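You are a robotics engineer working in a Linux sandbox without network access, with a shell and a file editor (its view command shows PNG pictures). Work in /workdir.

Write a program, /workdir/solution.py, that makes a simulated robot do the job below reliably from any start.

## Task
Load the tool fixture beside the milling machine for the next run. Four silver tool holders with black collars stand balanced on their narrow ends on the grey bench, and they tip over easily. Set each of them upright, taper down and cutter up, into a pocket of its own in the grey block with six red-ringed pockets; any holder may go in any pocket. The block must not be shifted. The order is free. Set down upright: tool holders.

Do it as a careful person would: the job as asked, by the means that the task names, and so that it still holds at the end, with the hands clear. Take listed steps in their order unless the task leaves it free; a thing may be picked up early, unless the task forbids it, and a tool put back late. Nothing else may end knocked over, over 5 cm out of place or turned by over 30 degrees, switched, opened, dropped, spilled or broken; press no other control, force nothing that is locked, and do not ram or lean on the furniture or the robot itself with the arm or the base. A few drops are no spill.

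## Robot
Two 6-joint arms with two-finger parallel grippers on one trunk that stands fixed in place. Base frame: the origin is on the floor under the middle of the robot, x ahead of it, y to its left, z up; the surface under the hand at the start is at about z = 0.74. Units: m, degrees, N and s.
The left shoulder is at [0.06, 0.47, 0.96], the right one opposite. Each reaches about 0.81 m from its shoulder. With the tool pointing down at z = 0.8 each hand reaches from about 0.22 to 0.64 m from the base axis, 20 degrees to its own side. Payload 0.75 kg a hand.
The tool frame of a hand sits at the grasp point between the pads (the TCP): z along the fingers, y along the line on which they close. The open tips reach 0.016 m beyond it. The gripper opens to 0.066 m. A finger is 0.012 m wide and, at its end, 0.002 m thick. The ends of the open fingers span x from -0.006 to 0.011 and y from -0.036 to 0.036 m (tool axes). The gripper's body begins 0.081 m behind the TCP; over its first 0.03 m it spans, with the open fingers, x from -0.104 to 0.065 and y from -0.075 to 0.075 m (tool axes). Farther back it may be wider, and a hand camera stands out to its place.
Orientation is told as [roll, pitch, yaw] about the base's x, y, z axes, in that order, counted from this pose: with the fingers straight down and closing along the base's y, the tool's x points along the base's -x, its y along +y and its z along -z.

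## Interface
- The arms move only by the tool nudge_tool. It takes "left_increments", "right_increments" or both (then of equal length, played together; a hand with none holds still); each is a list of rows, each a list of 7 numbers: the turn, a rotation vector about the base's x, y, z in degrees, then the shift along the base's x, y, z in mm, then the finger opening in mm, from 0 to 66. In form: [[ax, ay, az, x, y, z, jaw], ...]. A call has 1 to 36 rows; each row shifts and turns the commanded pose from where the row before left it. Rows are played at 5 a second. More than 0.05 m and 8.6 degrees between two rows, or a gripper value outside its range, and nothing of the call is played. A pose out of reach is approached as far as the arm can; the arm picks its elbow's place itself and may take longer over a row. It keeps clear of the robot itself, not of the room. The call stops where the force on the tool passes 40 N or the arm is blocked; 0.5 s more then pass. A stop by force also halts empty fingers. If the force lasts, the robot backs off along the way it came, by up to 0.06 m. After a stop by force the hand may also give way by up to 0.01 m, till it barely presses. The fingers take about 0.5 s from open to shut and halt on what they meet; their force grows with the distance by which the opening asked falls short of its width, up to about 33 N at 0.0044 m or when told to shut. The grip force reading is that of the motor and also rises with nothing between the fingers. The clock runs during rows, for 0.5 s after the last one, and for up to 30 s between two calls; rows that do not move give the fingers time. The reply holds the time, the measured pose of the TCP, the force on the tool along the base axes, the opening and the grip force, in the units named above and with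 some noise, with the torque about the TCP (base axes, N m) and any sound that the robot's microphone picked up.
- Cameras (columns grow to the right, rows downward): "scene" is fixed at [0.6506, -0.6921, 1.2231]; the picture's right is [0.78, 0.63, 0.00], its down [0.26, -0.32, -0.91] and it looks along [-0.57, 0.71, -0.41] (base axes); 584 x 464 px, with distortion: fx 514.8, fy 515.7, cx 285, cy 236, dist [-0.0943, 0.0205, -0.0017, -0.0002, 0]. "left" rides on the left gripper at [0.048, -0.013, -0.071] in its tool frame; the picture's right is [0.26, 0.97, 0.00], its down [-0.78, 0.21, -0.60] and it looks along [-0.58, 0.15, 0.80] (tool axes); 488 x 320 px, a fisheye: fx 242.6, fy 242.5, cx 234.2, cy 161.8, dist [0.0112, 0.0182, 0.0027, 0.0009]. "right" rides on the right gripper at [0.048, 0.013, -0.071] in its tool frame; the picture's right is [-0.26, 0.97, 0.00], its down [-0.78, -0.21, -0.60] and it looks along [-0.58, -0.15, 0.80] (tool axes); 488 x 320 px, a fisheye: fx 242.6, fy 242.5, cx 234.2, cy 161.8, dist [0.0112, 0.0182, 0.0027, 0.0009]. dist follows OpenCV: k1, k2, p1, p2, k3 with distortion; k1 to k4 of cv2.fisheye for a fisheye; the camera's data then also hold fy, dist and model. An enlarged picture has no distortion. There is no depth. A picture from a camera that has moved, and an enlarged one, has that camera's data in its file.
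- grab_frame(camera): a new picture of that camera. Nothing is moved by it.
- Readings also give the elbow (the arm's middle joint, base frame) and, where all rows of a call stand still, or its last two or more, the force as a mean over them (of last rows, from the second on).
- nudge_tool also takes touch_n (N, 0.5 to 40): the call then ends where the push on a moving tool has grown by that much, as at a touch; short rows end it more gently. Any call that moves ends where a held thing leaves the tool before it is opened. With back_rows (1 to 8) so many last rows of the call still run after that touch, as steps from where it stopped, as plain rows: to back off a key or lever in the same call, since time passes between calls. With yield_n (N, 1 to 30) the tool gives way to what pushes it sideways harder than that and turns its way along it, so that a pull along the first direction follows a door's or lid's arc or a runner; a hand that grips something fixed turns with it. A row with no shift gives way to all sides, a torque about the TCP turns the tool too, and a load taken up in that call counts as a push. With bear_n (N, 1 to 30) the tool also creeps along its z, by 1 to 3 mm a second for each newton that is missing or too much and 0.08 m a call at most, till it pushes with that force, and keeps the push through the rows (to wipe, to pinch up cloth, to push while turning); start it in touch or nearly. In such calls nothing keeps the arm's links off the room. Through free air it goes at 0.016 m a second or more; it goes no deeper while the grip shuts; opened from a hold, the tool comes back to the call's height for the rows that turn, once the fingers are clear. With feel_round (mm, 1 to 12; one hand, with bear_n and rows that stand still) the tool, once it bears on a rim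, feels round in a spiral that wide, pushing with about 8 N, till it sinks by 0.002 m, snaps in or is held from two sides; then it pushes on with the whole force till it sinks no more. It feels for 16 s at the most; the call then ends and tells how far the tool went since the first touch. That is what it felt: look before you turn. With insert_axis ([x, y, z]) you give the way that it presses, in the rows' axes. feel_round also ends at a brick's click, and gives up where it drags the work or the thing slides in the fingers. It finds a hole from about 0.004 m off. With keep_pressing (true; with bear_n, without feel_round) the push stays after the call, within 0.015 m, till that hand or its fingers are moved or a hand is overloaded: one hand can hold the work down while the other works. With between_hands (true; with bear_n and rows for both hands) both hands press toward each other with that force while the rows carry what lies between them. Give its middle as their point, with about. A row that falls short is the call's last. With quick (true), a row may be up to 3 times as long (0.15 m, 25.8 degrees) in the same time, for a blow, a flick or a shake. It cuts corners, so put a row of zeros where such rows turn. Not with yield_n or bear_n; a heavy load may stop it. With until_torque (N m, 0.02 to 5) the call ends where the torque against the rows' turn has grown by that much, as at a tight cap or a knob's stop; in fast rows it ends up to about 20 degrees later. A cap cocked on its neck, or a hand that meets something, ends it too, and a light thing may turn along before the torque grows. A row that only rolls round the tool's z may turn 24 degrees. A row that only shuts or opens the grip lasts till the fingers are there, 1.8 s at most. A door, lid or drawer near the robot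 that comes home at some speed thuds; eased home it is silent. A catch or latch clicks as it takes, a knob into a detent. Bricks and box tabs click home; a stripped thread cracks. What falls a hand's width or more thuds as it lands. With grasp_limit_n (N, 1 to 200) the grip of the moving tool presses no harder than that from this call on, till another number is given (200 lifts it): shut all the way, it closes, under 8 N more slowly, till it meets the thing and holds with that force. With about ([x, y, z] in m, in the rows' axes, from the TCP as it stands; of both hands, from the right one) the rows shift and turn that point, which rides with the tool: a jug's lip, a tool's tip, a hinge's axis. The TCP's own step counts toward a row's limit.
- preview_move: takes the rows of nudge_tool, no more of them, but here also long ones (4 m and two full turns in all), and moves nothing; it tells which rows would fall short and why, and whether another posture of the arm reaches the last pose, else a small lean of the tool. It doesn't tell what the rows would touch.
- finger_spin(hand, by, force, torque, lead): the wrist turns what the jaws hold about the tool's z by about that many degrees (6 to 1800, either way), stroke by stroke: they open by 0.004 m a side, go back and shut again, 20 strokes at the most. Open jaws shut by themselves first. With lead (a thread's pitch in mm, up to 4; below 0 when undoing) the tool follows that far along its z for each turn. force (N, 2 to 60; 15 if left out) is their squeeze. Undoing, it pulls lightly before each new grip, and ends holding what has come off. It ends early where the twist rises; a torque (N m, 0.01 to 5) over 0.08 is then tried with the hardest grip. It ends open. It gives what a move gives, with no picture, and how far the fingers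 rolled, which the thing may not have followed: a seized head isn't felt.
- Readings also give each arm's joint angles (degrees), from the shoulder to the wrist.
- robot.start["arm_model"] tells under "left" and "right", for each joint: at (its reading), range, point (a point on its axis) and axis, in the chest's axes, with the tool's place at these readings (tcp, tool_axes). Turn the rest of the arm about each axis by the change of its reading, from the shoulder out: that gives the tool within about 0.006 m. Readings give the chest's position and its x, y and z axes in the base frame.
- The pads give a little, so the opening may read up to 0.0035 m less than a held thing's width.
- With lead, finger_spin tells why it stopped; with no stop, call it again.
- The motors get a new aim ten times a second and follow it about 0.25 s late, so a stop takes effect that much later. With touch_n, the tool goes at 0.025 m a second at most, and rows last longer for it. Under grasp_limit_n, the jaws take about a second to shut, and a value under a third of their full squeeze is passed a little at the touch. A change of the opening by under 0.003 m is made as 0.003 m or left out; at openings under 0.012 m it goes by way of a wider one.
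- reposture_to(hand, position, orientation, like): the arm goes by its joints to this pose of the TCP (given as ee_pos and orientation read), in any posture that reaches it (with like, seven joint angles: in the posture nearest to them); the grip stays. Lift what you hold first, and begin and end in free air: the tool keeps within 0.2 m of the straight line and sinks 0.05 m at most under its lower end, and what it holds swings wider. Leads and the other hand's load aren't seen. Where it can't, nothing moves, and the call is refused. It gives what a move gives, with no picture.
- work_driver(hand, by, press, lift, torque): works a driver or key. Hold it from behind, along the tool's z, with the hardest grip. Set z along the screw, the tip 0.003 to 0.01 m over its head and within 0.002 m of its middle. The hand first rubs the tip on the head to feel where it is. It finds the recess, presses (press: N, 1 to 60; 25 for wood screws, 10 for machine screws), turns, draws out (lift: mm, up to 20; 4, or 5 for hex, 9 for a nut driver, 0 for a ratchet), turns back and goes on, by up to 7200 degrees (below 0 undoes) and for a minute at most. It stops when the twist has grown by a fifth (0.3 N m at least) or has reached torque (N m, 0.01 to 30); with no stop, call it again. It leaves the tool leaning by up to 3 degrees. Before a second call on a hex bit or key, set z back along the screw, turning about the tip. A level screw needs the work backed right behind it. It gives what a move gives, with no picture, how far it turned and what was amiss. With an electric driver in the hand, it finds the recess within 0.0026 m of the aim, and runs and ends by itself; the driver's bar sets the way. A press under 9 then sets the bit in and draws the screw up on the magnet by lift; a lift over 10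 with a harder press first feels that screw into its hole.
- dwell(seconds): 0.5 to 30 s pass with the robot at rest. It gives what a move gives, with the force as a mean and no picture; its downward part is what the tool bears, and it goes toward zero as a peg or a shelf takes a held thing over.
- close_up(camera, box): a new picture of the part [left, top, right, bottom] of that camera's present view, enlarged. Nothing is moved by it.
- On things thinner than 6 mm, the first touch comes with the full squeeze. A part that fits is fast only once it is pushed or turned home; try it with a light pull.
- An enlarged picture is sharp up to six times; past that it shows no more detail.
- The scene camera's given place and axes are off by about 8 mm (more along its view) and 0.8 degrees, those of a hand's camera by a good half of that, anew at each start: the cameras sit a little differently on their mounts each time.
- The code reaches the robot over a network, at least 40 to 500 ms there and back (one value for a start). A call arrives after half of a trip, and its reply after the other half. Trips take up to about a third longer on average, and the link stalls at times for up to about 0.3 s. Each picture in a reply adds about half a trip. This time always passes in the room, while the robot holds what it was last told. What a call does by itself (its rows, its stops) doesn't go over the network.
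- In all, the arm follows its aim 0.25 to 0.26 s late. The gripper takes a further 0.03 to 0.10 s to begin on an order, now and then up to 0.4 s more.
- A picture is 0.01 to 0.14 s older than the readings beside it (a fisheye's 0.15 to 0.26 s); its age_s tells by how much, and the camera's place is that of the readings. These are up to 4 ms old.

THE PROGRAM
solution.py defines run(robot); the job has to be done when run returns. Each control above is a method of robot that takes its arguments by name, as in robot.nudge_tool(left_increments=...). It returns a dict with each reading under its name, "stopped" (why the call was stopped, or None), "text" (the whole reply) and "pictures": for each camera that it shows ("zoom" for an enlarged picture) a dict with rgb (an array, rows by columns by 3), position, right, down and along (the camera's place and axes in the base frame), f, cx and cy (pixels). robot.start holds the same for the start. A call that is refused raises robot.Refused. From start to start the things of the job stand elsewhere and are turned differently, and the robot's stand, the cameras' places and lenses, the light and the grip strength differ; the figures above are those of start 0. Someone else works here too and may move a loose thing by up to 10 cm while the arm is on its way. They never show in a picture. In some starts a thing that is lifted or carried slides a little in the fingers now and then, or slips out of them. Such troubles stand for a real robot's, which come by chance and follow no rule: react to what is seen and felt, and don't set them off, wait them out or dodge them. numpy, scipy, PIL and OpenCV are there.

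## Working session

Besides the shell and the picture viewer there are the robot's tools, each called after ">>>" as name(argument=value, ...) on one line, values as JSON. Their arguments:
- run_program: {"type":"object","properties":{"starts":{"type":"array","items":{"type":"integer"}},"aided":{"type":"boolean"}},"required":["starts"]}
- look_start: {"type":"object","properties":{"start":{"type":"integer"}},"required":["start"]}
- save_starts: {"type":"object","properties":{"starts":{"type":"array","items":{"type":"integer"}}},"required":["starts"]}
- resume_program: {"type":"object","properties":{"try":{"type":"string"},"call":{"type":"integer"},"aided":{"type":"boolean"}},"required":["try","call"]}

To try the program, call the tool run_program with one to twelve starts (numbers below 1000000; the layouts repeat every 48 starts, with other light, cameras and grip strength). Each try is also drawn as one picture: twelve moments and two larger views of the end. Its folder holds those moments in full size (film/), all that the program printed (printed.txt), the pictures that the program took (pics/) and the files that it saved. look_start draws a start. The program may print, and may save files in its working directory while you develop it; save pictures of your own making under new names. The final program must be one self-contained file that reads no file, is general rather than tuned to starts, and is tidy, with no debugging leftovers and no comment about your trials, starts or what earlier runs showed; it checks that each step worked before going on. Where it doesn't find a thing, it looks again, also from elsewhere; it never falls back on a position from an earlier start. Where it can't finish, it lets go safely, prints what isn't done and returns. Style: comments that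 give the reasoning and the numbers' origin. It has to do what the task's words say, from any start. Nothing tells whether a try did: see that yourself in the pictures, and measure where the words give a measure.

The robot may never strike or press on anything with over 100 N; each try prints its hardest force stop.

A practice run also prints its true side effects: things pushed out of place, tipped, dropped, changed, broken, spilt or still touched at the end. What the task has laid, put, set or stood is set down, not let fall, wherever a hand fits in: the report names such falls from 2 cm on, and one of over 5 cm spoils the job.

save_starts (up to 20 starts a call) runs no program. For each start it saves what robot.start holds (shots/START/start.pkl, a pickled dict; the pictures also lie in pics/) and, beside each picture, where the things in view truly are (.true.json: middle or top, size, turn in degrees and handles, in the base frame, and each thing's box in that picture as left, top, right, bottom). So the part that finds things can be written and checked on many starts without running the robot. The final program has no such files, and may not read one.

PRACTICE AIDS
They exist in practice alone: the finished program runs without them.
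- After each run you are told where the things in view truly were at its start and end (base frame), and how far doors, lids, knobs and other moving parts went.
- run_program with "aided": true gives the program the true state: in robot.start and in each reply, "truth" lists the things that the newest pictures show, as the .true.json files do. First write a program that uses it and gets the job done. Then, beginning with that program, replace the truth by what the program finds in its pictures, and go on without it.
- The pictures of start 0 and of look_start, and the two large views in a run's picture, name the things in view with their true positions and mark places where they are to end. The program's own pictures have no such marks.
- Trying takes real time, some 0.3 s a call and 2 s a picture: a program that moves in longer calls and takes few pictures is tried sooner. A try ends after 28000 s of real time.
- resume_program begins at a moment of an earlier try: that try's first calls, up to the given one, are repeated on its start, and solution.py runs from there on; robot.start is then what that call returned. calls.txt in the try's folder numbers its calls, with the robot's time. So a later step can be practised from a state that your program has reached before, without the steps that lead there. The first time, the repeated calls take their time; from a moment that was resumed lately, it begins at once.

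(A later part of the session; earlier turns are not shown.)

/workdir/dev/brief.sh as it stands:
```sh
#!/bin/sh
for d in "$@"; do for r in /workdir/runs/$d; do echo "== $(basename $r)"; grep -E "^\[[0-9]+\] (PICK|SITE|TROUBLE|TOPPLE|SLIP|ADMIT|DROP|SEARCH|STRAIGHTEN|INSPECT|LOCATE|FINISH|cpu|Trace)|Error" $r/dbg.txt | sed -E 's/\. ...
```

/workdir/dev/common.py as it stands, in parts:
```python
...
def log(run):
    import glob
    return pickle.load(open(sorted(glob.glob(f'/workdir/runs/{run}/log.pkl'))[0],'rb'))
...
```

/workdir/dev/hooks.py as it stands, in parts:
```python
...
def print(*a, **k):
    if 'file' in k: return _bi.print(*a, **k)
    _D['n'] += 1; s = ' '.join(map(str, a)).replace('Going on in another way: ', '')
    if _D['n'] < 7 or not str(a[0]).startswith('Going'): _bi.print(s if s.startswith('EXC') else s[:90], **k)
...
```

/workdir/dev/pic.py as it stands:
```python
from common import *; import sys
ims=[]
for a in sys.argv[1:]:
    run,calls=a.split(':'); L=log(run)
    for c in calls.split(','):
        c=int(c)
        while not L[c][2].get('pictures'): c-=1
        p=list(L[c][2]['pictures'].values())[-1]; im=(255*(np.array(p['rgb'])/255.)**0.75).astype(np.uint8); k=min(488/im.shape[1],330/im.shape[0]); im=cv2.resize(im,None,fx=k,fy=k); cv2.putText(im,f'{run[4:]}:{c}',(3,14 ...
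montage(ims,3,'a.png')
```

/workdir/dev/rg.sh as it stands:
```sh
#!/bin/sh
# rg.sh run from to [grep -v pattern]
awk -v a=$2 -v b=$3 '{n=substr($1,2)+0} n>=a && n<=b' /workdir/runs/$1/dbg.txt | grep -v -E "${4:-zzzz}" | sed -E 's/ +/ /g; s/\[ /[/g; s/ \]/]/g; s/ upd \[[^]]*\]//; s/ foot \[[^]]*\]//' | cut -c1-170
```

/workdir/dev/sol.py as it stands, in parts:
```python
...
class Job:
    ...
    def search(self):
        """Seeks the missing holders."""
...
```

>>> run_program(starts=[56,60,68,72,73,74,75,76,77,78,79,80])

```text
start 56: the program ran to its end; ended at 337 s after 197 calls; force stops 0; side effects: none; picture: runs/022_start56/film.png
truly, at the start (base frame, m): tool holder middle [0.446, 0.106, 0.821], turned -87.0 degrees; tool holder rack middle [0.368, -0.155, 0.775], turned 45.0 degrees; tool holder middle [0.394, -0.363, 0.821], turned 136.0 degrees; tool holder middle [0.278, 0.208, 0.821], turned 143.0 degrees; tool holder middle [0.477, 0.267, 0.821], turned -89.0 degrees
truly, at the end (base frame, m): tool holder middle [0.294, -0.13, 0.825], turned -144.0 degrees; tool holder rack middle [0.368, -0.155, 0.775], turned 45.0 degrees; tool holder middle [0.393, -0.229, 0.825], turned -176.0 degrees; tool holder middle [0.443, -0.18, 0.825], turned 162.0 degrees; tool holder middle [0.344, -0.081, 0.825], turned 164.0 degrees; vice jaw middle [0.404, -0.68, 0.806], slid to 0.0 (shut 0.0, open 0.008); vice screw middle [0.428, -0.68, 0.789], turned to -0.0 degrees (shut 0.0, open -720.0); fixture pallet middle [0.37, -0.68, 0.774], turned -90.0 degrees
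truly, parts that move: vice jaw slides from 0 (shut) to 8 (open) mm: 0 at the start, 0 to 0 on the way, 0 at the end; vice screw turns from 0 (shut) to -720 (open) degrees: -0 at the start, -0 to -0 on the way, -0 at the end; rack clear button slides from 0 (shut) to 3 (open) mm: -0 at the start, -0 to -0 on the way, -0 at the end
All holders sit upright in their pockets.

start 60: the program ran to its end; ended at 409 s after 230 calls; force stops 0; side effects: none; picture: runs/022_start60/film.png
truly, at the start (base frame, m): tool holder middle [0.437, 0.086, 0.821], turned 100.0 degrees; tool holder rack middle [0.381, -0.265, 0.775], turned 77.0 degrees; tool holder middle [0.422, -0.446, 0.821], turned -178.0 degrees; tool holder middle [0.233, -0.056, 0.821], turned -32.0 degrees; tool holder middle [0.254, 0.11, 0.821], turned 78.0 degrees; aluminium blank middle [0.6, -0.553, 0.758], turned -91.0 degrees
truly, at the end (base frame, m): tool holder middle [0.305, -0.284, 0.825], turned 45.0 degrees; tool holder rack middle [0.381, -0.265, 0.775], turned 77.0 degrees; tool holder middle [0.457, -0.246, 0.825], turned -172.0 degrees; tool holder middle [0.321, -0.215, 0.825], turned -41.0 degrees; tool holder middle [0.442, -0.314, 0.825], turned 69.0 degrees
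truly, parts that move: vice screw turns from 0 (shut) to -720 (open) degrees: -0 at the start, -0 to -0 on the way, -0 at the end; rack clear button slides from 0 (shut) to 3 (open) mm: -0 at the start, -0 to -0 on the way, -0 at the end; rack count button slides from 0 (shut) to 3 (open) mm: -0 at the start, -0 to -0 on the way, -0 at the end
the left arm was stopped: stopped in row 15 (left hand): the held thing left the tool; the
All holders sit upright in their pockets.

start 68: the program ran to its end; ended at 391 s after 201 calls; force stops 0; side effects: none; picture: runs/022_start68/film.png
truly, at the start (base frame, m): tool holder middle [0.333, -0.006, 0.821], turned -1.0 degrees; tool holder rack middle [0.352, -0.279, 0.775], turned 65.0 degrees; tool holder middle [0.413, -0.471, 0.821], turned 30.0 degrees; tool holder middle [0.262, 0.107, 0.821], turned 79.0 degrees; tool holder middle [0.39, 0.194, 0.821], turned -169.0 degrees
truly, at the end (base frame, m): tool holder middle [0.304, -0.217, 0.825], turned -25.0 degrees; tool holder rack middle [0.352, -0.279, 0.775], turned 65.0 degrees; tool holder middle [0.431, -0.277, 0.825], turned 58.0 degrees; tool holder middle [0.4, -0.34, 0.825], turned 70.0 degrees; tool holder middle [0.274, -0.28, 0.825], turned -162.0 degrees
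truly, parts that move: vice screw turns from 0 (shut) to -720 (open) degrees: -0 at the start, -0 to -0 on the way, -0 at the end; vice jaw slides from 0 (shut) to 8 (open) mm: 0 at the start, 0 to 0 on the way, 0 at the end; rack clear button slides from 0 (shut) to 3 (open) mm: -0 at the start, -0 to -0 on the way, -0 at the end
All holders sit upright in their pockets.

start 72: the program ran to its end; ended at 1194 s after 395 calls; force stops 0; side effects: holder tipped; holder is still touched; picture: runs/022_start72/film.png
truly, at the start (base frame, m): tool holder middle [0.37, 0.034, 0.821], turned -90.0 degrees; tool holder rack middle [0.39, -0.274, 0.775], turned -143.0 degrees; tool holder middle [0.431, -0.497, 0.821], turned -46.0 degrees; tool holder middle [0.269, 0.091, 0.821], turned -58.0 degrees; tool holder middle [0.413, 0.255, 0.821], turned -57.0 degrees
truly, at the end (base frame, m): tool holder middle [0.461, -0.308, 0.825], turned -96.0 degrees; tool holder rack middle [0.39, -0.274, 0.775], turned -143.0 degrees; tool holder middle [0.375, -0.197, 0.825], turned -1.0 degrees; tool holder middle [0.405, -0.351, 0.825], turned -71.0 degrees; tool holder middle [0.193, -0.078, 0.762], turned 164.0 degrees; fixture pallet middle [0.644, 0.489, 1.309], turned -90.0 degrees; aluminium blank middle [0.644, 0.489, 1.351], turned -90.0 degrees
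truly, parts that move: vice jaw slides from 0 (shut) to 8 (open) mm: 0 at the start, 0 to 0 on the way, 0 at the end; vice screw turns from 0 (shut) to -720 (open) degrees: -0 at the start, -0 to -0 on the way, -0 at the end; rack clear button slides from 0 (shut) to 3 (open) mm: -0 at the start, -0 to -0 on the way, -0 at the end; rack count button slides from 0 (shut) to 3 (open) mm: -0 at the start, -0 to -0 on the way, -0 at the end
the right arm was stopped: stopped in row 20 (right hand): the held thing left the tool; t
a holder has slipped out of the fingers.
the left arm was stopped: stopped in row 20 (left hand): the held thing left the tool; the
a holder has slipped out of the fingers.
a holder isn't where it was.
a holder isn't where it was.
Not done: 1 of the 4 holders aren't in a pocket.

start 73: the program ran to its end; ended at 286 s after 165 calls; force stops 0; side effects: none; picture: runs/022_start73/film.png
truly, at the start (base frame, m): tool holder middle [0.371, 0.091, 0.821], turned 139.0 degrees; tool holder rack middle [0.347, -0.204, 0.775], turned -7.0 degrees; tool holder middle [0.275, -0.391, 0.821], turned 129.0 degrees; tool holder middle [0.234, 0.127, 0.821], turned 65.0 degrees; tool holder middle [0.373, 0.204, 0.821], turned 54.0 degrees
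truly, at the end (base frame, m): tool holder middle [0.374, -0.277, 0.825], turned 140.0 degrees; tool holder rack middle [0.347, -0.204, 0.775], turned -7.0 degrees; tool holder middle [0.382, -0.208, 0.825], turned 147.0 degrees; tool holder middle [0.304, -0.27, 0.825], turned -9.0 degrees; tool holder middle [0.321, -0.131, 0.825], turned 58.0 degrees; vice jaw middle [0.354, -0.73, 0.806], slid to 0.0 (shut 0.0, open 0.008); aluminium blank middle [0.55, -0.503, 0.758], turned -91.0 degrees; vice screw middle [0.377, -0.73, 0.789], turned to -0.0 degrees (shut 0.0, open -720.0); fixture pallet middle [0.32, -0.73, 0.774], turned -90.0 degrees; parts tray middle [0.55, -0.56, 0.751], turned -90.0 degrees
truly, parts that move: vice jaw slides from 0 (shut) to 8 (open) mm: 0 at the start, 0 to 0 on the way, 0 at the end; vice screw turns from 0 (shut) to -720 (open) degrees: -0 at the start, -0 to -0 on the way, -0 at the end; rack clear button slides from 0 (shut) to 3 (open) mm: -0 at the start, -0 to -0 on the way, -0 at the end
All holders sit upright in their pockets.

start 74: the program ran to its end; ended at 343 s after 165 calls; force stops 0; side effects: none; picture: runs/022_start74/film.png
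truly, at the start (base frame, m): tool holder middle [0.455, 0.073, 0.821], turned 5.0 degrees; tool holder rack middle [0.341, -0.143, 0.775], turned -64.0 degrees; tool holder middle [0.407, -0.401, 0.821], turned 107.0 degrees; tool holder middle [0.299, 0.058, 0.821], turned 147.0 degrees; tool holder middle [0.292, 0.174, 0.821], turned -65.0 degrees
truly, at the end (base frame, m): tool holder middle [0.389, -0.081, 0.825], turned -69.0 degrees; tool holder rack middle [0.341, -0.143, 0.775], turned -65.0 degrees; tool holder middle [0.293, -0.205, 0.825], turned 145.0 degrees; tool holder middle [0.42, -0.145, 0.825], turned 103.0 degrees; tool holder middle [0.326, -0.111, 0.825], turned -29.0 degrees
truly, parts that move: vice screw turns from 0 (shut) to -720 (open) degrees: -0 at the start, -0 to -0 on the way, -0 at the end; vice jaw slides from 0 (shut) to 8 (open) mm: 0 at the start, 0 to 0 on the way, 0 at the end; rack clear button slides from 0 (shut) to 3 (open) mm: -0 at the start, -0 to -0 on the way, -0 at the end
All holders sit upright in their pockets.

start 75: the program ran to its end; ended at 282 s after 167 calls; force stops 0; side effects: none; picture: runs/022_start75/film.png
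truly, at the start (base frame, m): tool holder middle [0.396, 0.093, 0.821], turned 53.0 degrees; tool holder rack middle [0.387, -0.118, 0.775], turned 152.0 degrees; tool holder middle [0.521, -0.319, 0.821], turned -72.0 degrees; tool holder middle [0.278, 0.17, 0.821], turned -168.0 degrees; tool holder middle [0.467, 0.186, 0.821], turned 160.0 degrees
truly, at the end (base frame, m): tool holder middle [0.386, -0.196, 0.825], turned 74.0 degrees; tool holder rack middle [0.387, -0.118, 0.775], turned 152.0 degrees; tool holder middle [0.418, -0.134, 0.825], turned -46.0 degrees; tool holder middle [0.356, -0.102, 0.825], turned -125.0 degrees; tool holder middle [0.388, -0.04, 0.825], turned 88.0 degrees; vice jaw middle [0.454, -0.73, 0.806], slid to 0.0 (shut 0.0, open 0.008)
truly, parts that move: vice jaw slides from 0 (shut) to 8 (open) mm: 0 at the start, 0 to 0 on the way, 0 at the end; rack clear button slides from 0 (shut) to 3 (open) mm: -0 at the start, -0 to -0 on the way, -0 at the end; vice screw turns from 0 (shut) to -720 (open) degrees: -0 at the start, -0 to -0 on the way, -0 at the end; rack count button slides from 0 (shut) to 3 (open) mm: -0 at the start, -0 to -0 on the way, -0 at the end
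All holders sit upright in their pockets.

start 76: the program ran to its end; ended at 1034 s after 313 calls; force stops 0; side effects: holder tipped; holder on the floor; holder was dropped, not set down; picture: runs/022_start76/film.png
truly, at the start (base frame, m): tool holder middle [0.473, 0.076, 0.821], turned -108.0 degrees; tool holder rack middle [0.442, -0.158, 0.775], turned -169.0 degrees; tool holder middle [0.457, -0.395, 0.821], turned 164.0 degrees; tool holder middle [0.299, 0.048, 0.821], turned 121.0 degrees; tool holder middle [0.404, 0.152, 0.821], turned -167.0 degrees
truly, at the end (base frame, m): tool holder middle [0.395, -0.097, 0.825], turned -161.0 degrees; tool holder rack middle [0.443, -0.158, 0.775], turned -169.0 degrees; tool holder middle [0.477, -0.151, 0.825], turned -178.0 degrees; tool holder middle [0.422, -0.233, 0.825], turned -124.0 degrees
truly, parts that move: vice jaw slides from 0 (shut) to 8 (open) mm: 0 at the start, 0 to 0 on the way, 0 at the end; vice screw turns from 0 (shut) to -720 (open) degrees: -0 at the start, -0 to -0 on the way, -0 at the end; rack clear button slides from 0 (shut) to 3 (open) mm: -0 at the start, -0 to -0 on the way, -0 at the end
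the right arm was stopped: stopped in row 5 (right hand): the held thing left the tool; th
a holder has slipped out of the fingers.
Not done: 1 of the 4 holders aren't in a pocket.

start 77: the program ran to its end; ended at 446 s after 243 calls; force stops 0; side effects: none; picture: runs/022_start77/film.png
truly, at the start (base frame, m): tool holder middle [0.522, 0.202, 0.821], turned -164.0 degrees; tool holder rack middle [0.456, -0.242, 0.775], turned 98.0 degrees; tool holder middle [0.445, -0.441, 0.821], turned -69.0 degrees; tool holder middle [0.336, 0.053, 0.821], turned 98.0 degrees; tool holder middle [0.339, 0.216, 0.821], turned 113.0 degrees
truly, at the end (base frame, m): tool holder middle [0.452, -0.207, 0.825], turned 136.0 degrees; tool holder rack middle [0.456, -0.242, 0.775], turned 98.0 degrees; tool holder middle [0.392, -0.286, 0.825], turned -38.0 degrees; tool holder middle [0.521, -0.197, 0.825], turned 65.0 degrees; tool holder middle [0.53, -0.267, 0.825], turned 155.0 degrees; vice jaw middle [0.454, -0.73, 0.806], slid to 0.0 (shut 0.0, open 0.008)
truly, parts that move: vice jaw slides from 0 (shut) to 8 (open) mm: 0 at the start, 0 to 0 on the way, 0 at the end; vice screw turns from 0 (shut) to -720 (open) degrees: -0 at the start, -0 to -0 on the way, -0 at the end; rack clear button slides from 0 (shut) to 3 (open) mm: -0 at the start, -0 to -0 on the way, -0 at the end; rack count button slides from 0 (shut) to 3 (open) mm: -0 at the start, -0 to -0 on the way, -0 at the end
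All holders sit upright in their pockets.

start 78: the program ran to its end; ended at 368 s after 195 calls; force stops 0; side effects: none; picture: runs/022_start78/film.png
truly, at the start (base frame, m): tool holder middle [0.424, 0.111, 0.821], turned 83.0 degrees; tool holder rack middle [0.369, -0.122, 0.775], turned 174.0 degrees; tool holder middle [0.409, -0.418, 0.821], turned 159.0 degrees; tool holder middle [0.274, 0.038, 0.821], turned -168.0 degrees; tool holder middle [0.41, 0.219, 0.821], turned 81.0 degrees
truly, at the end (base frame, m): tool holder middle [0.342, -0.049, 0.825], turned 117.0 degrees; tool holder rack middle [0.369, -0.122, 0.775], turned 174.0 degrees; tool holder middle [0.396, -0.195, 0.825], turned -170.0 degrees; tool holder middle [0.327, -0.188, 0.825], turned 177.0 degrees; tool holder middle [0.412, -0.056, 0.825], turned 91.0 degrees; fixture pallet middle [0.644, 0.539, 1.309], turned -90.0 degrees; vice jaw middle [0.404, -0.73, 0.806], slid to 0.0 (shut 0.0, open 0.008); vice screw middle [0.428, -0.73, 0.789], turned to -0.0 degrees (shut 0.0, open -720.0); fixture pallet middle [0.37, -0.73, 0.774], turned -90.0 degrees
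truly, parts that move: vice jaw slides from 0 (shut) to 8 (open) mm: 0 at the start, 0 to 0 on the way, 0 at the end; vice screw turns from 0 (shut) to -720 (open) degrees: -0 at the start, -0 to -0 on the way, -0 at the end; rack clear button slides from 0 (shut) to 3 (open) mm: -0 at the start, -0 to -0 on the way, -0 at the end
the right arm was stopped: stopped in row 16 (right hand): the held thing left the tool; t
a holder has slipped out of the fingers.
a holder isn't where it was.
All holders sit upright in their pockets.

start 79: the program ran to its end; ended at 359 s after 179 calls; force stops 0; side effects: none; picture: runs/022_start79/film.png
truly, at the start (base frame, m): tool holder middle [0.406, 0.112, 0.821], turned 16.0 degrees; tool holder rack middle [0.327, -0.125, 0.775], turned -20.0 degrees; tool holder middle [0.41, -0.409, 0.821], turned -31.0 degrees; tool holder middle [0.286, 0.09, 0.821], turned 104.0 degrees; tool holder middle [0.362, 0.301, 0.821], turned 123.0 degrees
truly, at the end (base frame, m): tool holder middle [0.318, -0.048, 0.825], turned -18.0 degrees; tool holder rack middle [0.327, -0.125, 0.775], turned -20.0 degrees; tool holder middle [0.271, -0.179, 0.825], turned 4.0 degrees; tool holder middle [0.36, -0.137, 0.825], turned 123.0 degrees; tool holder middle [0.384, -0.072, 0.825], turned 133.0 degrees; vice jaw middle [0.404, -0.73, 0.806], slid to 0.0 (shut 0.0, open 0.008); vice screw middle [0.427, -0.73, 0.789], turned to -0.0 degrees (shut 0.0, open -720.0); fixture pallet middle [0.37, -0.73, 0.774], turned -90.0 degrees
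truly, parts that move: vice jaw slides from 0 (shut) to 8 (open) mm: 0 at the start, 0 to 0 on the way, 0 at the end; vice screw turns from 0 (shut) to -720 (open) degrees: -0 at the start, -0 to -0 on the way, -0 at the end; rack clear button slides from 0 (shut) to 3 (open) mm: -0 at the start, -0 to -0 on the way, -0 at the end
All holders sit upright in their pockets.

start 80: the program ran to its end; ended at 377 s after 215 calls; force stops 0; side effects: none; picture: runs/022_start80/film.png
truly, at the start (base frame, m): tool holder middle [0.489, 0.018, 0.821], turned 4.0 degrees; tool holder rack middle [0.396, -0.205, 0.775], turned -122.0 degrees; tool holder middle [0.424, -0.438, 0.821], turned -151.0 degrees; tool holder middle [0.323, 0.076, 0.821], turned -46.0 degrees; tool holder middle [0.472, 0.3, 0.821], turned -127.0 degrees
truly, at the end (base frame, m): tool holder middle [0.318, -0.198, 0.825], turned 34.0 degrees; tool holder rack middle [0.396, -0.205, 0.775], turned -122.0 degrees; tool holder middle [0.355, -0.138, 0.825], turned -108.0 degrees; tool holder middle [0.474, -0.212, 0.825], turned -96.0 degrees; tool holder middle [0.437, -0.271, 0.825], turned -131.0 degrees; vice jaw middle [0.454, -0.73, 0.806], slid to 0.0 (shut 0.0, open 0.008)
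truly, parts that move: vice jaw slides from 0 (shut) to 8 (open) mm: 0 at the start, 0 to 0 on the way, 0 at the end; vice screw turns from 0 (shut) to -720 (open) degrees: -0 at the start, -0 to -0 on the way, -0 at the end; rack clear button slides from 0 (shut) to 3 (open) mm: -0 at the start, -0 to -0 on the way, -0 at the end
All holders sit upright in their pockets.
```

```bash
cd /workdir/dev; ./brief.sh 022_start60 022_start72 022_start76 022_start78; cat sl2.py; python sl2.py '022*'
```

```text
== 022_start60
[21] PICK h0 right [20 12 -0] open 66 at [419 -447 859] lean 0;[35] SITE (array([454.8, -247.2, 863]), 3, 29) wanted
[55] PICK h1 right [-30 12 0] open 66 at [232 -54 859] lean 0;[70] SITE (array([318.6, -215.3, 863]), 5, 35) wanted
[88] PICK h3 right [0 24 0] open 66 at [254 111 859 ] lean 0;[103] SITE (array([439.2, -314.9, 863]), 0, 62) wanted
[123] PICK h2 left [0 12 0] open 66 at [437 86 859] lean 0;[139] TROUBLE the left arm was stopped: stopped in row 15 (left hand): the held thing left the tool; the commanded pose is now the;[142] SITE (array([437.8, 86.9, 859 ]), None, -45) OTHER
[150] PICK h2 left [40 24 0 ] open 66 at [439 84 858] lean 0;[164] SITE (array([340., 10., 859]), None, -59) wanted
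[186] PICK h2 right [0 12 0] open 66 at [337 7 859 ] lean 0;[204] SITE (array([302.6, -283.5, 863]), 2, 58) wanted;[225] INSPECT;[229] FINISH;[230] cpu 57 clock 408.7;
== 022_start72
[21] PICK h0 right [0 12 0] open 66 at [427 -499 859] lean 0;[36] SITE (array([372.5, -198.7, 863]), 5, 41) wanted
[55] PICK h1 right [-0 24 -0] open 66 at [370 35 859] lean 0;[70] SITE (array([458.1, -309.1, 863]), 3, 52) wanted
[89] PICK h2 right [0 24 0] open 66 at [268 90 859 ] lean 0;[104] SITE (array([401.8, -351.6, 864 ]), 0, 59) wanted
[123] PICK h3 left [-20 12 0] open 66 at [413 253 859] lean 0;[138] SITE (array([340., 10., 859]), None, -59) wanted
[160] PICK h3 right [0 12 0] open 66 at [339 7 858] lean 0;[173] TROUBLE the right arm was stopped: stopped in row 20 (right hand): the held thing left the tool; the commanded pose is now t;[174] DROP [341 13 915];[174] TROUBLE a holder has slipped out of the fingers;[177] SEARCH;[183] ADMIT [303 -129 759] lean 95
[183] PICK h3 left [142 -34 0 ] open 66 at [303 -129 759] lean 95;[196] TROUBLE the left arm was stopped: stopped in row 20 (left hand): the held thing left the tool; the commanded pose is now the;[197] DROP [303 -130 814];[197] TROUBLE a holder has slipped out of the fingers;[201] SEARCH;[215] ADMIT [204 -256 843] lean 76
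[215] PICK h3 right [-142 -24 -23] open 52 at [204 -256 843] lean 76;[218] DROP [204 -255 843];[219] TROUBLE a holder isn't where it was;[222] LOCATE_RACK;[241] ADMIT [407 -357 859 ] lean 0;[243] SEARCH;[247] ADMIT [373 -198 861] lean 0;[249] ADMIT [458 -310 861] lean 0;[262] ADMIT [192 -112 758] lean 100
[262] PICK h0 right [10 12 0] open 66 at [404 -352 860] lean 0;[278] SITE (array([403.2, -352.6, 862 ]), 0, 29) wanted;[297] INSPECT;[299] DROP [191 -111 759];[299] SEARCH;[309] ADMIT [199 -202 820] lean 55
[309] PICK h3 right [-132 -1 6] open 41 at [199 -202 820] lean 55;[312] DROP [199 -202 820];[313] TROUBLE a holder isn't where it was;[314] SEARCH;[318] ADMIT [190 -117 758] lean 95;[318] INSPECT;[320] DROP [190 -117 758];[320] SEARCH;[337] ADMIT [190 -111 758] lean 100;[337] INSPECT;[340] DROP [190 -111 758];[340] SEARCH;[352] ADMIT [204 -259 844] lean 75
[352] PICK h3 right [-134 -17 7] open 46 at [204 -259 844] lean 75;[355] DROP [204 -259 844];[356] TROUBLE a holder isn't where it was;[357] SEARCH;[367] ADMIT [195 -262 841] lean 66
[367] PICK h3 right [-164 -6 -28] open 52 at [195 -262 841] lean 66;[370] DROP [195 -262 841];[371] TROUBLE a holder isn't where it was;[372] SEARCH;[382] ADMIT [200 -200 820] lean 51
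[382] PICK h3 right [45 -2 0 ] open 41 at [200 -200 820] lean 51;[384] DROP [200 -200 820];[385] TROUBLE a holder isn't where it was;[386] SEARCH;[392] ADMIT [188 -117 759] lean 91;[392] INSPECT;[394] DROP [188 -117 759];[394] FINISH;[395] cpu 534 clock 1193.5;
== 022_start76
[19] PICK h0 right [0 12 0] open 66 at [455 -396 858] lean 0;[36] SITE (array([474.6, -151.4, 863]), 4, 38) wanted
[57] PICK h1 right [0 24 0] open 66 at [298 50 858] lean 0;[75] SITE (array([489.3, -219.2, 863]), 3, 70) wanted;[79] TROUBLE the right arm was stopped: stopped in row 5 (right hand): the held thing left the tool; the commanded pose is now the;[80] DROP [312 -9 989];[80] TROUBLE a holder has slipped out of the fingers;[82] SEARCH
[109] PICK h2 left [-40 44 0 ] open 66 at [403 153 859] lean 0;[124] SITE (array([395 , -95.2, 863]), 2, -59) wanted
[145] PICK h2 right [-30 12 0] open 52 at [394 -95 864] lean 1;[161] SITE (array([421.8, -232.1, 863]), 0, 33) wanted
[180] PICK h1 left [40 44 0 ] open 66 at [472 77 859] lean 0;[196] SITE (array([394.7, -94.8, 863]), 2, -59) wanted;[219] INSPECT;[222] SEARCH;[249] INSPECT;[252] SEARCH;[279] INSPECT;[282] SEARCH;[309] INSPECT;[312] FINISH;[313] cpu 435 clock 1033.6;
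== 022_start78
[19] PICK h0 right [0 12 0] open 66 at [406 -421 859 ] lean 0;[35] SITE (array([396.2, -198.5, 863 ]), 3, 39) wanted
[54] PICK h1 right [20 24 0] open 66 at [275 36 859] lean 0;[66] TROUBLE the right arm was stopped: stopped in row 16 (right hand): the held thing left the tool; the commanded pose is now th;[67] DROP [276 34 908];[67] TROUBLE a holder has slipped out of the fingers;[70] SEARCH;[72] ADMIT [275 29 859 ] lean 0
[72] PICK h3 right [-30 12 0] open 66 at [275 29 859 ] lean 0;[86] SITE (array([328 , -190.5, 863]), 0, 26) wanted
[105] PICK h1 left [-40 34 0 ] open 66 at [413 218 858] lean 0;[123] SITE (array([412.8, -59.2, 863]), 5, -56) wanted
[146] PICK h2 left [20 24 0] open 66 at [427 108 859 ] lean 0;[148] DROP [328 -190 862];[148] TROUBLE a holder isn't where it was;[148] SEARCH;[158] ADMIT [328 -191 863] lean 0
[158] PICK h2 left [-30 24 0 ] open 66 at [427 107 859] lean 0;[173] SITE (array([344., -52., 863]), 2, -41) wanted;[191] INSPECT;[194] FINISH;[195] cpu 79 clock 368.2;
from common import *; import sys,glob,os
np.set_printoptions(precision=0,suppress=True,linewidth=200)
for d in sorted(sum((glob.glob(f'/workdir/runs/{a}') for a in sys.argv[1:]),[])):
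    run=d.split('/')[-1]
    if not os.path.exists(d+'/log.pkl'): continue
    L=log(run); gi=None
    H=lambda r:[x for x in r.get('truth') or [] if x['name']=='tool holder']
    for i,(n,k,r) in enumerate(L):
        if n!='nudge_tool': continue
        s=[x for x in ('left','right') if x+'_increments' in k][0]; rows=np.array(k[s+'_increments'])
        if rows[-1,6]==0 and rows[0,6]>20: gi=i
        if gi and r['stopped'] and 'left the tool' in r['stopped']:
            g=L[gi][2]; p=np.array(g[s+'_ee_pos']); yaw=np.radians(g[s+'_orientation'][2]); u=np.array([[np.cos(yaw),np.sin(yaw),0],[-np.sin(yaw),np.cos(yaw),0],[0,0,1]])
            B=H(L[gi+1][2])
            if not B: continue
            b=min(B,key=lambda x:np.linalg.norm(x['centre'][:2]-p[:2])); a=None
            before=[np.array(x['centre']) for j in range(gi+3) for x in H(L[j][2]) if np.linalg.norm(np.array(x['centre'])-b['centre'])>0.03]
            for j in range(i+1,min(i+25,len(L))):
                c=[x for x in H(L[j][2]) if all(np.linalg.norm(x['centre']-q)>0.004 for q in before)]
                if c and L[j][0]!='nudge_tool': a=c[0]; break
            print(run,i,'tilt %.0f'%-g[s+'_orientation'][1],'hand',u@(r[s+'_ee_pos']-p)*1e3,'w0 %.1f w %.1f'%(g[s+'_gripper_width']*1e3,r[s+'_gripper_width']*1e3),'N',g[s+'_grasp_force'],r[s+'_grasp_force'],'thud'*('thud' in r['text']),a and (u@(np.array(a['centre'])-b['centre'])*1e3,a['tilt'],round(a['yaw']-b['yaw'])))
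```

```bash
cd /workdir/dev; python sl2.py '0*'; cat > sl3.py <<'E'
from common import *; import sys,glob,os
np.set_printoptions(precision=0,suppress=True,linewidth=200)
for d in sorted(sum((glob.glob(f'/workdir/runs/{a}') for a in sys.argv[1:]),[])):
    run=d.split('/')[-1]
    if not os.path.exists(d+'/log.pkl'): continue
    L=log(run); gi=None
    for i,(n,k,r) in enumerate(L):
        if n!='nudge_tool': continue
        s=[x for x in ('left','right') if x+'_increments' in k][0]; rows=np.array(k[s+'_increments'])
        if rows[-1,6]==0 and rows[0,6]>20: gi=i
        if gi and r['stopped'] and 'left the tool' in r['stopped']:
            g=L[gi][2]
            print(run,i,'tilt %.0f'%-g[s+'_orientation'][1],(np.array(r[s+'_ee_pos'])-g[s+'_ee_pos'])*1e3,'w0 %.1f w %.1f'%(g[s+'_gripper_width']*1e3,r[s+'_gripper_width']*1e3),'N',g[s+'_grasp_force'],r[s+'_grasp_force'],[l for l in r['text'].split('\n') if 'sound' in l or 'hear' in l or 'thud' in l])
E
python sl3.py '018*' '02*'; python pic.py 022_start60:138,140,142 022_start72:171,172,195  022_start76:74,75,78 022_start78:64,65,72
```

```text
009_start1 59 tilt 36 hand [ 1.  0. 46.] w0 31.7 w 0.9 N 20.1 19.9  (array([-4.,  0.,  0.]), 1, 0)
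009_start10 134 tilt 48 hand [ 3.  0. 49.] w0 31.0 w 0.0 N 32.8 26.3 thud None
009_start20 97 tilt 11 hand [-0.  0. 46.] w0 31.0 w 9.4 N 25.3 26.2  (array([-4.,  0.,  3.]), 1, 4)
009_start29 31 tilt 25 hand [ 2.  1. 68.] w0 31.0 w 0.0 N 25.1 18.5  (array([0., 1., 0.]), 0, -3)
011_start3 93 tilt 3 hand [ 68. -44.  37.] w0 31.0 w 18.2 N 32.3 0.0  None
012_start10 61 tilt 13 hand [-1. -0. 68.] w0 31.3 w 9.6 N 32.5 33.0  (array([-2.,  0., 13.]), 1, 7)
012_start3 61 tilt 35 hand [ 0. -2. 52.] w0 31.2 w 0.5 N 32.7 33.3  (array([-6., -2.,  2.]), 1, 0)
013_start10 61 tilt 47 hand [ 2.  1. 51.] w0 31.0 w 5.6 N 32.0 33.1  (array([ 2.,  0., 10.]), 1, -2)
013_start10 65 tilt 47 hand [  4.   1. 108.] w0 31.0 w 0.0 N 32.0 24.1  (array([  25., -126.,  -58.]), 90, -37)
013_start10 85 tilt -23 hand [  5.  -2. 128.] w0 31.0 w 0.0 N 32.3 24.4  (array([56., 29.,  0.]), 90, 2)
013_start10 309 tilt 31 hand [-3.  0. 51.] w0 31.0 w 0.3 N 32.8 33.6  (array([-2., -2.,  0.]), 0, -7)
013_start2 126 tilt 35 hand [ 1. -1. 47.] w0 30.9 w 3.1 N 27.8 28.9  (array([-3., -1., 11.]), 1, -4)
016_start12 143 tilt 24 hand [ 1.  0. 47.] w0 31.5 w 5.3 N 30.1 31.2  (array([-4.,  1., 10.]), 1, 3)
016_start12 179 tilt 25 hand [ 79. -93.  45.] w0 31.0 w 5.5 N 30.3 31.1  (array([ 78., -96.,   0.]), 0, 27)
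016_start19 100 tilt 24 hand [ 4.  0. 49.] w0 31.2 w 0.0 N 27.1 19.9 thud (array([-548.,  304., -798.]), 90, -39)
016_start20 33 tilt 23 hand [ 1.  0. 55.] w0 31.4 w 0.0 N 25.5 18.3  (array([-67., 125., -59.]), 93, -8)
016_start20 87 tilt 33 hand [-1.  0. 41.] w0 31.0 w 0.0 N 25.4 23.9  (array([-7.,  2.,  0.]), 0, 0)
016_start23 108 tilt 11 hand [ 2. -2. 57.] w0 31.2 w 10.3 N 33.1 0.1  (array([-3.,  0.,  0.]), 0, 8)
016_start24 180 tilt 13 hand [-1. -1. 52.] w0 31.1 w 9.5 N 32.8 32.9  (array([-4., -0.,  4.]), 1, -4)
016_start24 210 tilt 14 hand [ 3.  0. 63.] w0 31.3 w 9.5 N 32.2 33.4  (array([ 1.,  1., 14.]), 1, -4)
016_start29 223 tilt 25 hand [ 4.  1. 70.] w0 31.3 w 0.0 N 24.7 18.0  (array([-0., -1.,  0.]), 0, 2)
016_start34 33 tilt 44 hand [ 2. -1. 85.] w0 30.5 w 0.0 N 32.5 25.6  (array([ -3., 114., -58.]), 90, 105)
016_start34 169 tilt 24 hand [ 3. -0. 66.] w0 31.3 w 0.0 N 32.0 24.8  (array([ 1., -3.,  0.]), 0, 4)
016_start34 213 tilt 22 hand [-0.  1. 51.] w0 31.3 w 3.2 N 30.8 33.2  (array([-5., -3.,  5.]), 2, 0)
017_start19 100 tilt 24 hand [ 3.  0. 40.] w0 31.2 w 0.0 N 26.5 18.9 thud (array([-160.,  121., -753.]), 91, -119)
017_start20 65 tilt 11 hand [ 0. -0. 40.] w0 31.2 w 9.4 N 26.0 26.0  (array([-4.,  0.,  3.]), 1, 1)
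017_start29 153 tilt 22 hand [ 3. -1. 78.] w0 31.7 w 0.0 N 24.4 19.3  (array([ 3., -0.,  0.]), 0, -5)
018_start20 34 tilt 11 hand [ 1. -1. 53.] w0 31.2 w 9.4 N 25.4 26.2  (array([-5., -1.,  0.]), 1, 2)
018_start20 177 tilt 11 hand [  62. -207.   49.] w0 31.4 w 7.7 N 25.8 26.2  (array([  62., -208.,    0.]), 1, 340)
020_start53 82 tilt 36 hand [  5.   4. 260.] w0 31.5 w 0.0 N 32.9 23.0 thud (array([ 86.,  36., -58.]), 98, -264)
021_start61 191 tilt -17 hand [199.  28.  94.] w0 44.9 w 0.0 N 22.8 16.5 thud (array([205.,  35.,   0.]), 90, -158)
018_start20 34 tilt 11 [ 1. -1. 53.] w0 31.2 w 9.4 N 25.4 26.2 []
018_start20 177 tilt 11 [-113. -185.   49.] w0 31.4 w 7.7 N 25.8 26.2 []
020_start53 82 tilt 36 [  6.  -3. 260.] w0 31.5 w 0.0 N 32.9 23.0 ['heard: thud']
021_start61 191 tilt -17 [ -64. -191.   94.] w0 44.9 w 0.0 N 22.8 16.5 ['heard: thud']
022_start60 139 tilt 12 [ 2. -2. 44.] w0 31.0 w 5.6 N 32.4 32.5 []
022_start72 173 tilt 13 [ 3.  5. 58.] w0 31.2 w 0.0 N 30.8 24.2 []
022_start72 196 tilt -34 [ 0. -2. 53.] w0 44.2 w 0.0 N 30.6 20.1 []
022_start76 79 tilt 24 [ 16. -53. 162.] w0 31.0 w 0.0 N 22.9 17.8 ['heard: thud']
022_start78 66 tilt 25 [ 1. -0. 50.] w0 31.2 w 0.0 N 28.0 26.5 []
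```

View /workdir/dev/a.png

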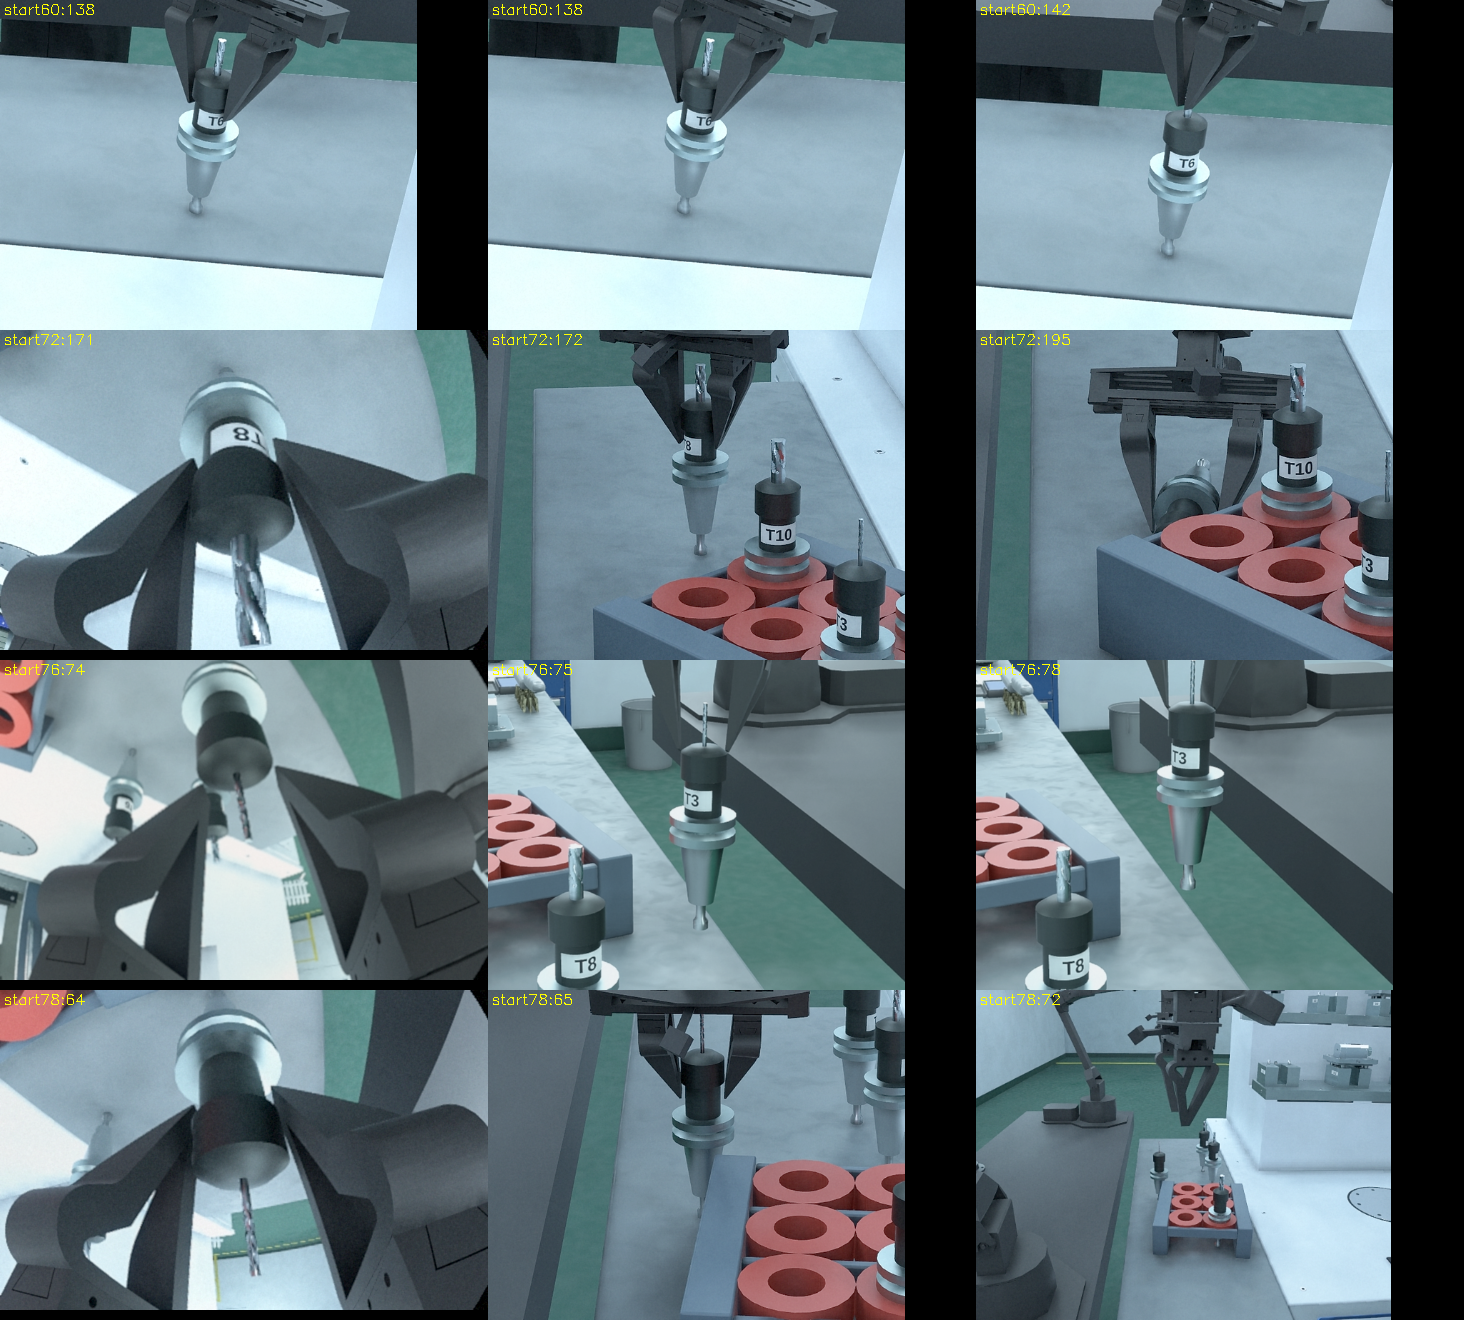

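```bash
cd /workdir/dev; cat > sl4.py <<'E'
import glob,re,sys,numpy as np
np.set_printoptions(precision=1,suppress=True,linewidth=200)
n=0
for f in sorted(sum((glob.glob(f'/workdir/runs/{a}/dbg.txt') for a in sys.argv[1:]),[])):
    last=None; w=None
    for l in open(f):
        if 'PICK' in l: last=None; lean=l.split()[-1]; n+=1
        m=re.search(r' w ([\d.]+)',l) or re.search(r'-> ([\d.]+)',l)
        if m: w=float(m.group(1))
        m=re.search(r'True.* z ([\d.]+) nut \[(.*?)\] ax \[(.*?)\]',l)
        if m:
            v=np.array(m.group(2).split(),float); ax=np.array(m.group(3).split(),float)
            if last is not None and np.linalg.norm(v-last[0])>3 and lean in '012': print(f.split('/')[3],l.split()[0],last[0],'->',v,'ax',last[2],ax,'w',last[1],w,'z',last[3],m.group(1))
            last=v,w,ax,m.group(1)
print(n)
E
python sl4.py '01[6-9]*' '02*'; ./rg.sh 022_start76 69 80 rack; ./rg.sh 022_start72 168 176 rack; ls; grep -l -i neck exp*.py
```

```text
016_start12 [111] [ 3.4 -0.  -2. ] -> [ 6.  -0.1  1.2] ax [-33.7   0.2] [-33.2   0.1] w 31.0 31.0 z 0.824 0.82
016_start12 [146] [ 2.6  0.  -1.6] -> [15.5 -0.  26.9] ax [-23.9   0. ] [-23.7   0.4] w 31.5 5.3 z 0.74 0.75
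016_start12 [149] [15.5 -0.  26.9] -> [20.8  0.2 30.1] ax [-23.7   0.4] [-24.7   0.2] w 5.3 5.3 z 0.75 0.757
016_start12 [182] [ 2.2  0.3 -3.8] -> [23.8  0.1 37.3] ax [-24.4  -0.2] [-25.8  -0.1] w 31.0 5.5 z 0.826 0.74
016_start20 [142] [ 3.9  0.1 -1.2] -> [ 6.6  0.1 17.9] ax [-12.7   0.2] [-13.1   0.6] w 31.4 31.0 z 0.74 0.804
016_start20 [145] [ 6.6  0.1 17.9] -> [12.9 -0.1 21. ] ax [-13.1   0.6] [-13.6   0.7] w 31.0 31.0 z 0.804 0.824
016_start23 [111] [ 1.6 -0.3 -3.9] -> [24.4 -1.1 20.1] ax [-11.9  -0.2] [-3.7 -0.5] w 31.2 9.5 z 0.74 0.74
016_start23 [114] [24.4 -1.1 20.1] -> [22.9 -0.4 48.6] ax [-3.7 -0.5] [-17.8   0.1] w 9.5 9.5 z 0.74 0.735
016_start24 [183] [ 1.7 -0.4 -4. ] -> [14.  -0.  42.5] ax [-11.8  -0. ] [-12.4  -0.5] w 31.1 9.5 z 0.74 0.744
016_start24 [213] [ 3.5 -0.3 -1.3] -> [15.6 -0.4 46.6] ax [-12.3  -0. ] [-12.8   0.1] w 31.3 9.5 z 0.74 0.754
016_start29 [79] [ 2.7 -0.1 -3.9] -> [8.6 0.1 7.5] ax [-24.3  -0.4] [-23.7   0.1] w 31.0 31.3 z 0.827 0.813
016_start34 [216] [ 2.8  0.6 -2.4] -> [25.6 -0.2 37. ] ax [-23.7  -0.3] [-24.    1.3] w 31.3 3.2 z 0.74 0.744
016_start34 [282] [ 1.   0.5 -4.1] -> [ 1.9  0.4 -0.6] ax [-11.8   0.2] [-12.2   0.1] w 31.1 31.1 z 0.826 0.821
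017_start20 [68] [ 1.9 -0.2 -3.8] -> [13.1 -0.1 32. ] ax [-11.7  -0.1] [-12.7  -0.3] w 31.2 9.4 z 0.74 0.742
017_start20 [95] [ 2.2 -0.4 -3.6] -> [ 3.5 -0.4  0.4] ax [-12.1  -0.7] [-12.2  -0.4] w 31.2 31.0 z 0.825 0.819
017_start24 [39] [ 2.3 -0.3 -3.2] -> [10.1 -0.3  8.5] ax [-34.5  -0.1] [-34.8  -0.5] w 31.0 31.0 z 0.825 0.812
017_start29 [215] [ 4.7  0.2 -4.1] -> [ 7.1  0.1 -1.7] ax [-34.5  -0.1] [-33.7  -0.1] w 31.0 31.0 z 0.828 0.777
017_start34 [35] [ 2.3 -0.1 -3.2] -> [14.5  0.1  9.8] ax [-44.3   0.4] [-42.7   0.6] w 30.8 29.7 z 0.74 0.801
017_start34 [38] [14.5  0.1  9.8] -> [19.8 -0.2 11.8] ax [-42.7   0.6] [-43.9   0.5] w 29.7 29.7 z 0.801 0.826
017_start34 [72] [ 2.  -0.2 -2.7] -> [ 7.  -0.1  8.8] ax [-12.1  -0.5] [-12.9   0.2] w 31.1 31.1 z 0.74 0.812
018_start1 [78] [-1.8  0.  -4.8] -> [ 0.5  0.2 -1.9] ax [-24.4   0.8] [-24.7   0.5] w 31.2 31.2 z 0.828 0.82
018_start1 [115] [-3.2 -0.1 -4.4] -> [ 1.7 -0.1  6.2] ax [-24.1   0.3] [-24.8  -0. ] w 31.2 31.2 z 0.827 0.814
018_start10 [144] [-6.   0.2 -4.3] -> [ 8.1  0.2 12.6] ax [-34.2   0.5] [-34.9  -0.7] w 31.0 31.0 z 0.74 0.803
018_start20 [37] [-0.9 -0.3 -3.9] -> [ 0.7 -0.4 37. ] ax [-11.9  -0.1] [-12.8   0.1] w 31.2 9.4 z 0.74 0.74
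018_start20 [40] [ 0.7 -0.4 37. ] -> [16.1 -0.  46.1] ax [-12.8   0.1] [-12.9  -0.1] w 9.4 9.4 z 0.74 0.742
018_start20 [180] [-1.6 -0.  -4.6] -> [10.5  0.  42.7] ax [-12.   -0.1] [-13.9  -0.1] w 31.0 7.7 z 0.826 0.74
018_start24 [129] [-1.2 -0.4 -2.7] -> [ 1.2 -0.4 -0.8] ax [-24.3   0.3] [-25.2   0.2] w 31.2 31.1 z 0.757 0.744
018_start24 [191] [-0.7 -0.2 -5. ] -> [ 6.1 -0.5 18.5] ax [-12.2   0.3] [-13.7  -0.8] w 31.3 31.2 z 0.74 0.803
018_start34 [116] [-2.   0.  -5.7] -> [-0.2  0.1 -2.9] ax [-11.4  -0.4] [-10.7  -0.2] w 31.1 31.1 z 0.827 0.818
020_start48 [69] [-1.3 -0.1 -7.3] -> [ 3.5 -0.2  9.6] ax [-11.9  -0.3] [-12.7   0.2] w 31.0 31.0 z 0.74 0.807
020_start55 [80] [-0.8 -0.1 -4.7] -> [ 0.3 -0.1 -1.3] ax [-12.4   0.2] [-12.3   0.2] w 31.1 31.1 z 0.827 0.984
021_start9 [72] [-2.5 -0.  -3.4] -> [-0.2  0.  -1.2] ax [-34.5   0.3] [-34.2   0.2] w 31.1 31.1 z 0.821 0.823
314
[69] move r to [297.5 48.5 853.9] miss [-0.1 0.1 1.1] 0.2deg F [8.4 19.7 -4.5] w 66.0 el 71 t 147.3
[70] grip r 0 -> 31.0 N 22.9
[72] see r h1 True 145/0.94/0.90 sur 0.0 nut [-2.7 -0. -2.9] ax [-23.7 0.1]
[72] see sz h1 True 185/0.94/0.89 sur 0.0 nut [-2.6 -0.1 -3.2] ax [-23.7 -0.]
[73] move r to [298.1 47.1 941.] miss [-0.8 1.4 -1.7] 0.3deg F [-0.7 0.1 -12.7] w 31.0 el 63 t 158.2
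[75] see r h1 False 148/0.26/0.36 sur 0.0 nut [-2.6 -0.1 -3.2] ax [-23.7 -0.]
[75] see sz h1 False 183/0.19/0.33 sur 0.0 nut [-2.6 -0.1 -3.2] ax [-23.7 -0.]
[75] see r h1 None 141/0.41/0.69 sur 0.0 nut [-2.6 -0.1 -3.2] ax [-23.7 0.]
[75] see sz h1 True 184/0.87/0.88 sur 0.0 nut [11.4 -0.1 23.3] ax [-23.2 1.2]
[75] SITE (array([489.3, -219.2, 863.4]), 3, 70) wanted
[76] move r to [298.1 48.6 970.9] miss [-1.6 -1.3 -0.2] 0.1deg F [0.5 1.2 -13.2] w 31.0 el 60 t 163.7
[78] see r h1 True 138/0.96/0.73 sur 0.0 nut [15.2 -0.4 23.8] ax [-23. 1.4]
[78] see sz h1 True 184/0.95/0.85 sur 0.0 nut [15.2 -0.4 23.4] ax [-23. 1.3]
[79] TROUBLE the right arm was stopped: stopped in row 5 (right hand): the held thing left the tool; the commanded pose is now the measured one
[79] move r to [491.5 -214.4 972.6] miss [-177.9 209. 44.4] 1.8deg F [1.4 2.2 3.2] w 0.0 el 66 t 168.0
[80] grip r 0 -> 0.0 N 18.2
[80] DROP [312.4 -9.3 989.3]
[80] TROUBLE a holder has slipped out of the fingers
[168] move r to [339.1 9.5 854.2] miss [-0.6 -1.1 -0.7] 0.5deg F [-3.7 -5.9 4.4] w 66.0 el 61 t 283.0
[169] see r h3 True 155/0.94/0.80 sur 0.0
[170] grip r 0 -> 31.2 N 30.8
[172] see r h3 True 120/0.93/0.86 sur 0.0 nut [-2.1 -0.1 -6.8] ax [-12. 0.3]
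[172] see sz h3 True 161/0.93/0.90 sur 0.0 nut [-2.1 -0.1 -6.8] ax [-12. 0.3]
[173] TROUBLE the right arm was stopped: stopped in row 20 (right hand): the held thing left the tool; the commanded pose is now the measured one
[173] move r to [338.7 8.7 938.] miss [2.1 4.5 -29.2] 1.9deg F [-0.5 -1.8 -0.1] w 0.0 el 58 t 291.3
[174] grip r 0 -> 0.0 N 24.9
[174] DROP [341.1 13.5 915.8]
[174] TROUBLE a holder has slipped out of the fingers
[175] grip r 52 -> 52.0 N 0.0
[176] move r to [333.7 0.9 967.6] miss [0.8 2.8 7.8] 0.8deg F [-0.4 -0.8 -8.8] w 52.0 el 55 t 297.6
a.png
b.png
brief.sh
cal.pkl
common.py
draw.py
e.py
e1.py
e2.py
e3.py
e4.py
e5.py
ed.py
exp1.py
exp2.py
exp3.py
exp4.py
exp5.py
exp6.py
geo.py
hooks.py
l1.py
l2.py
l3.py
l4.py
lag.pkl
m0.png
m1.png
m2.png
mk.sh
mot.py
moves.pkl
mv.py
o1
o1.txt
o2
o2.txt
p1.py
p2.py
pic.py
rec.py
replay.py
rg.sh
rk.py
s1.py
sl.py
sl2.py
sl3.py
sl4.py
slides.py
snap.py
snaps
sol.py
src
src_018
src_v1
t1.py
t2.out
t2.py
t3.py
t4.py
t5.py
t6.py
t7.py
u9.py
v1.py
v2.py
v3.py
v4.py
v5.py
v6.py
v7.py
v7.sh
v8.py
v9.py
```

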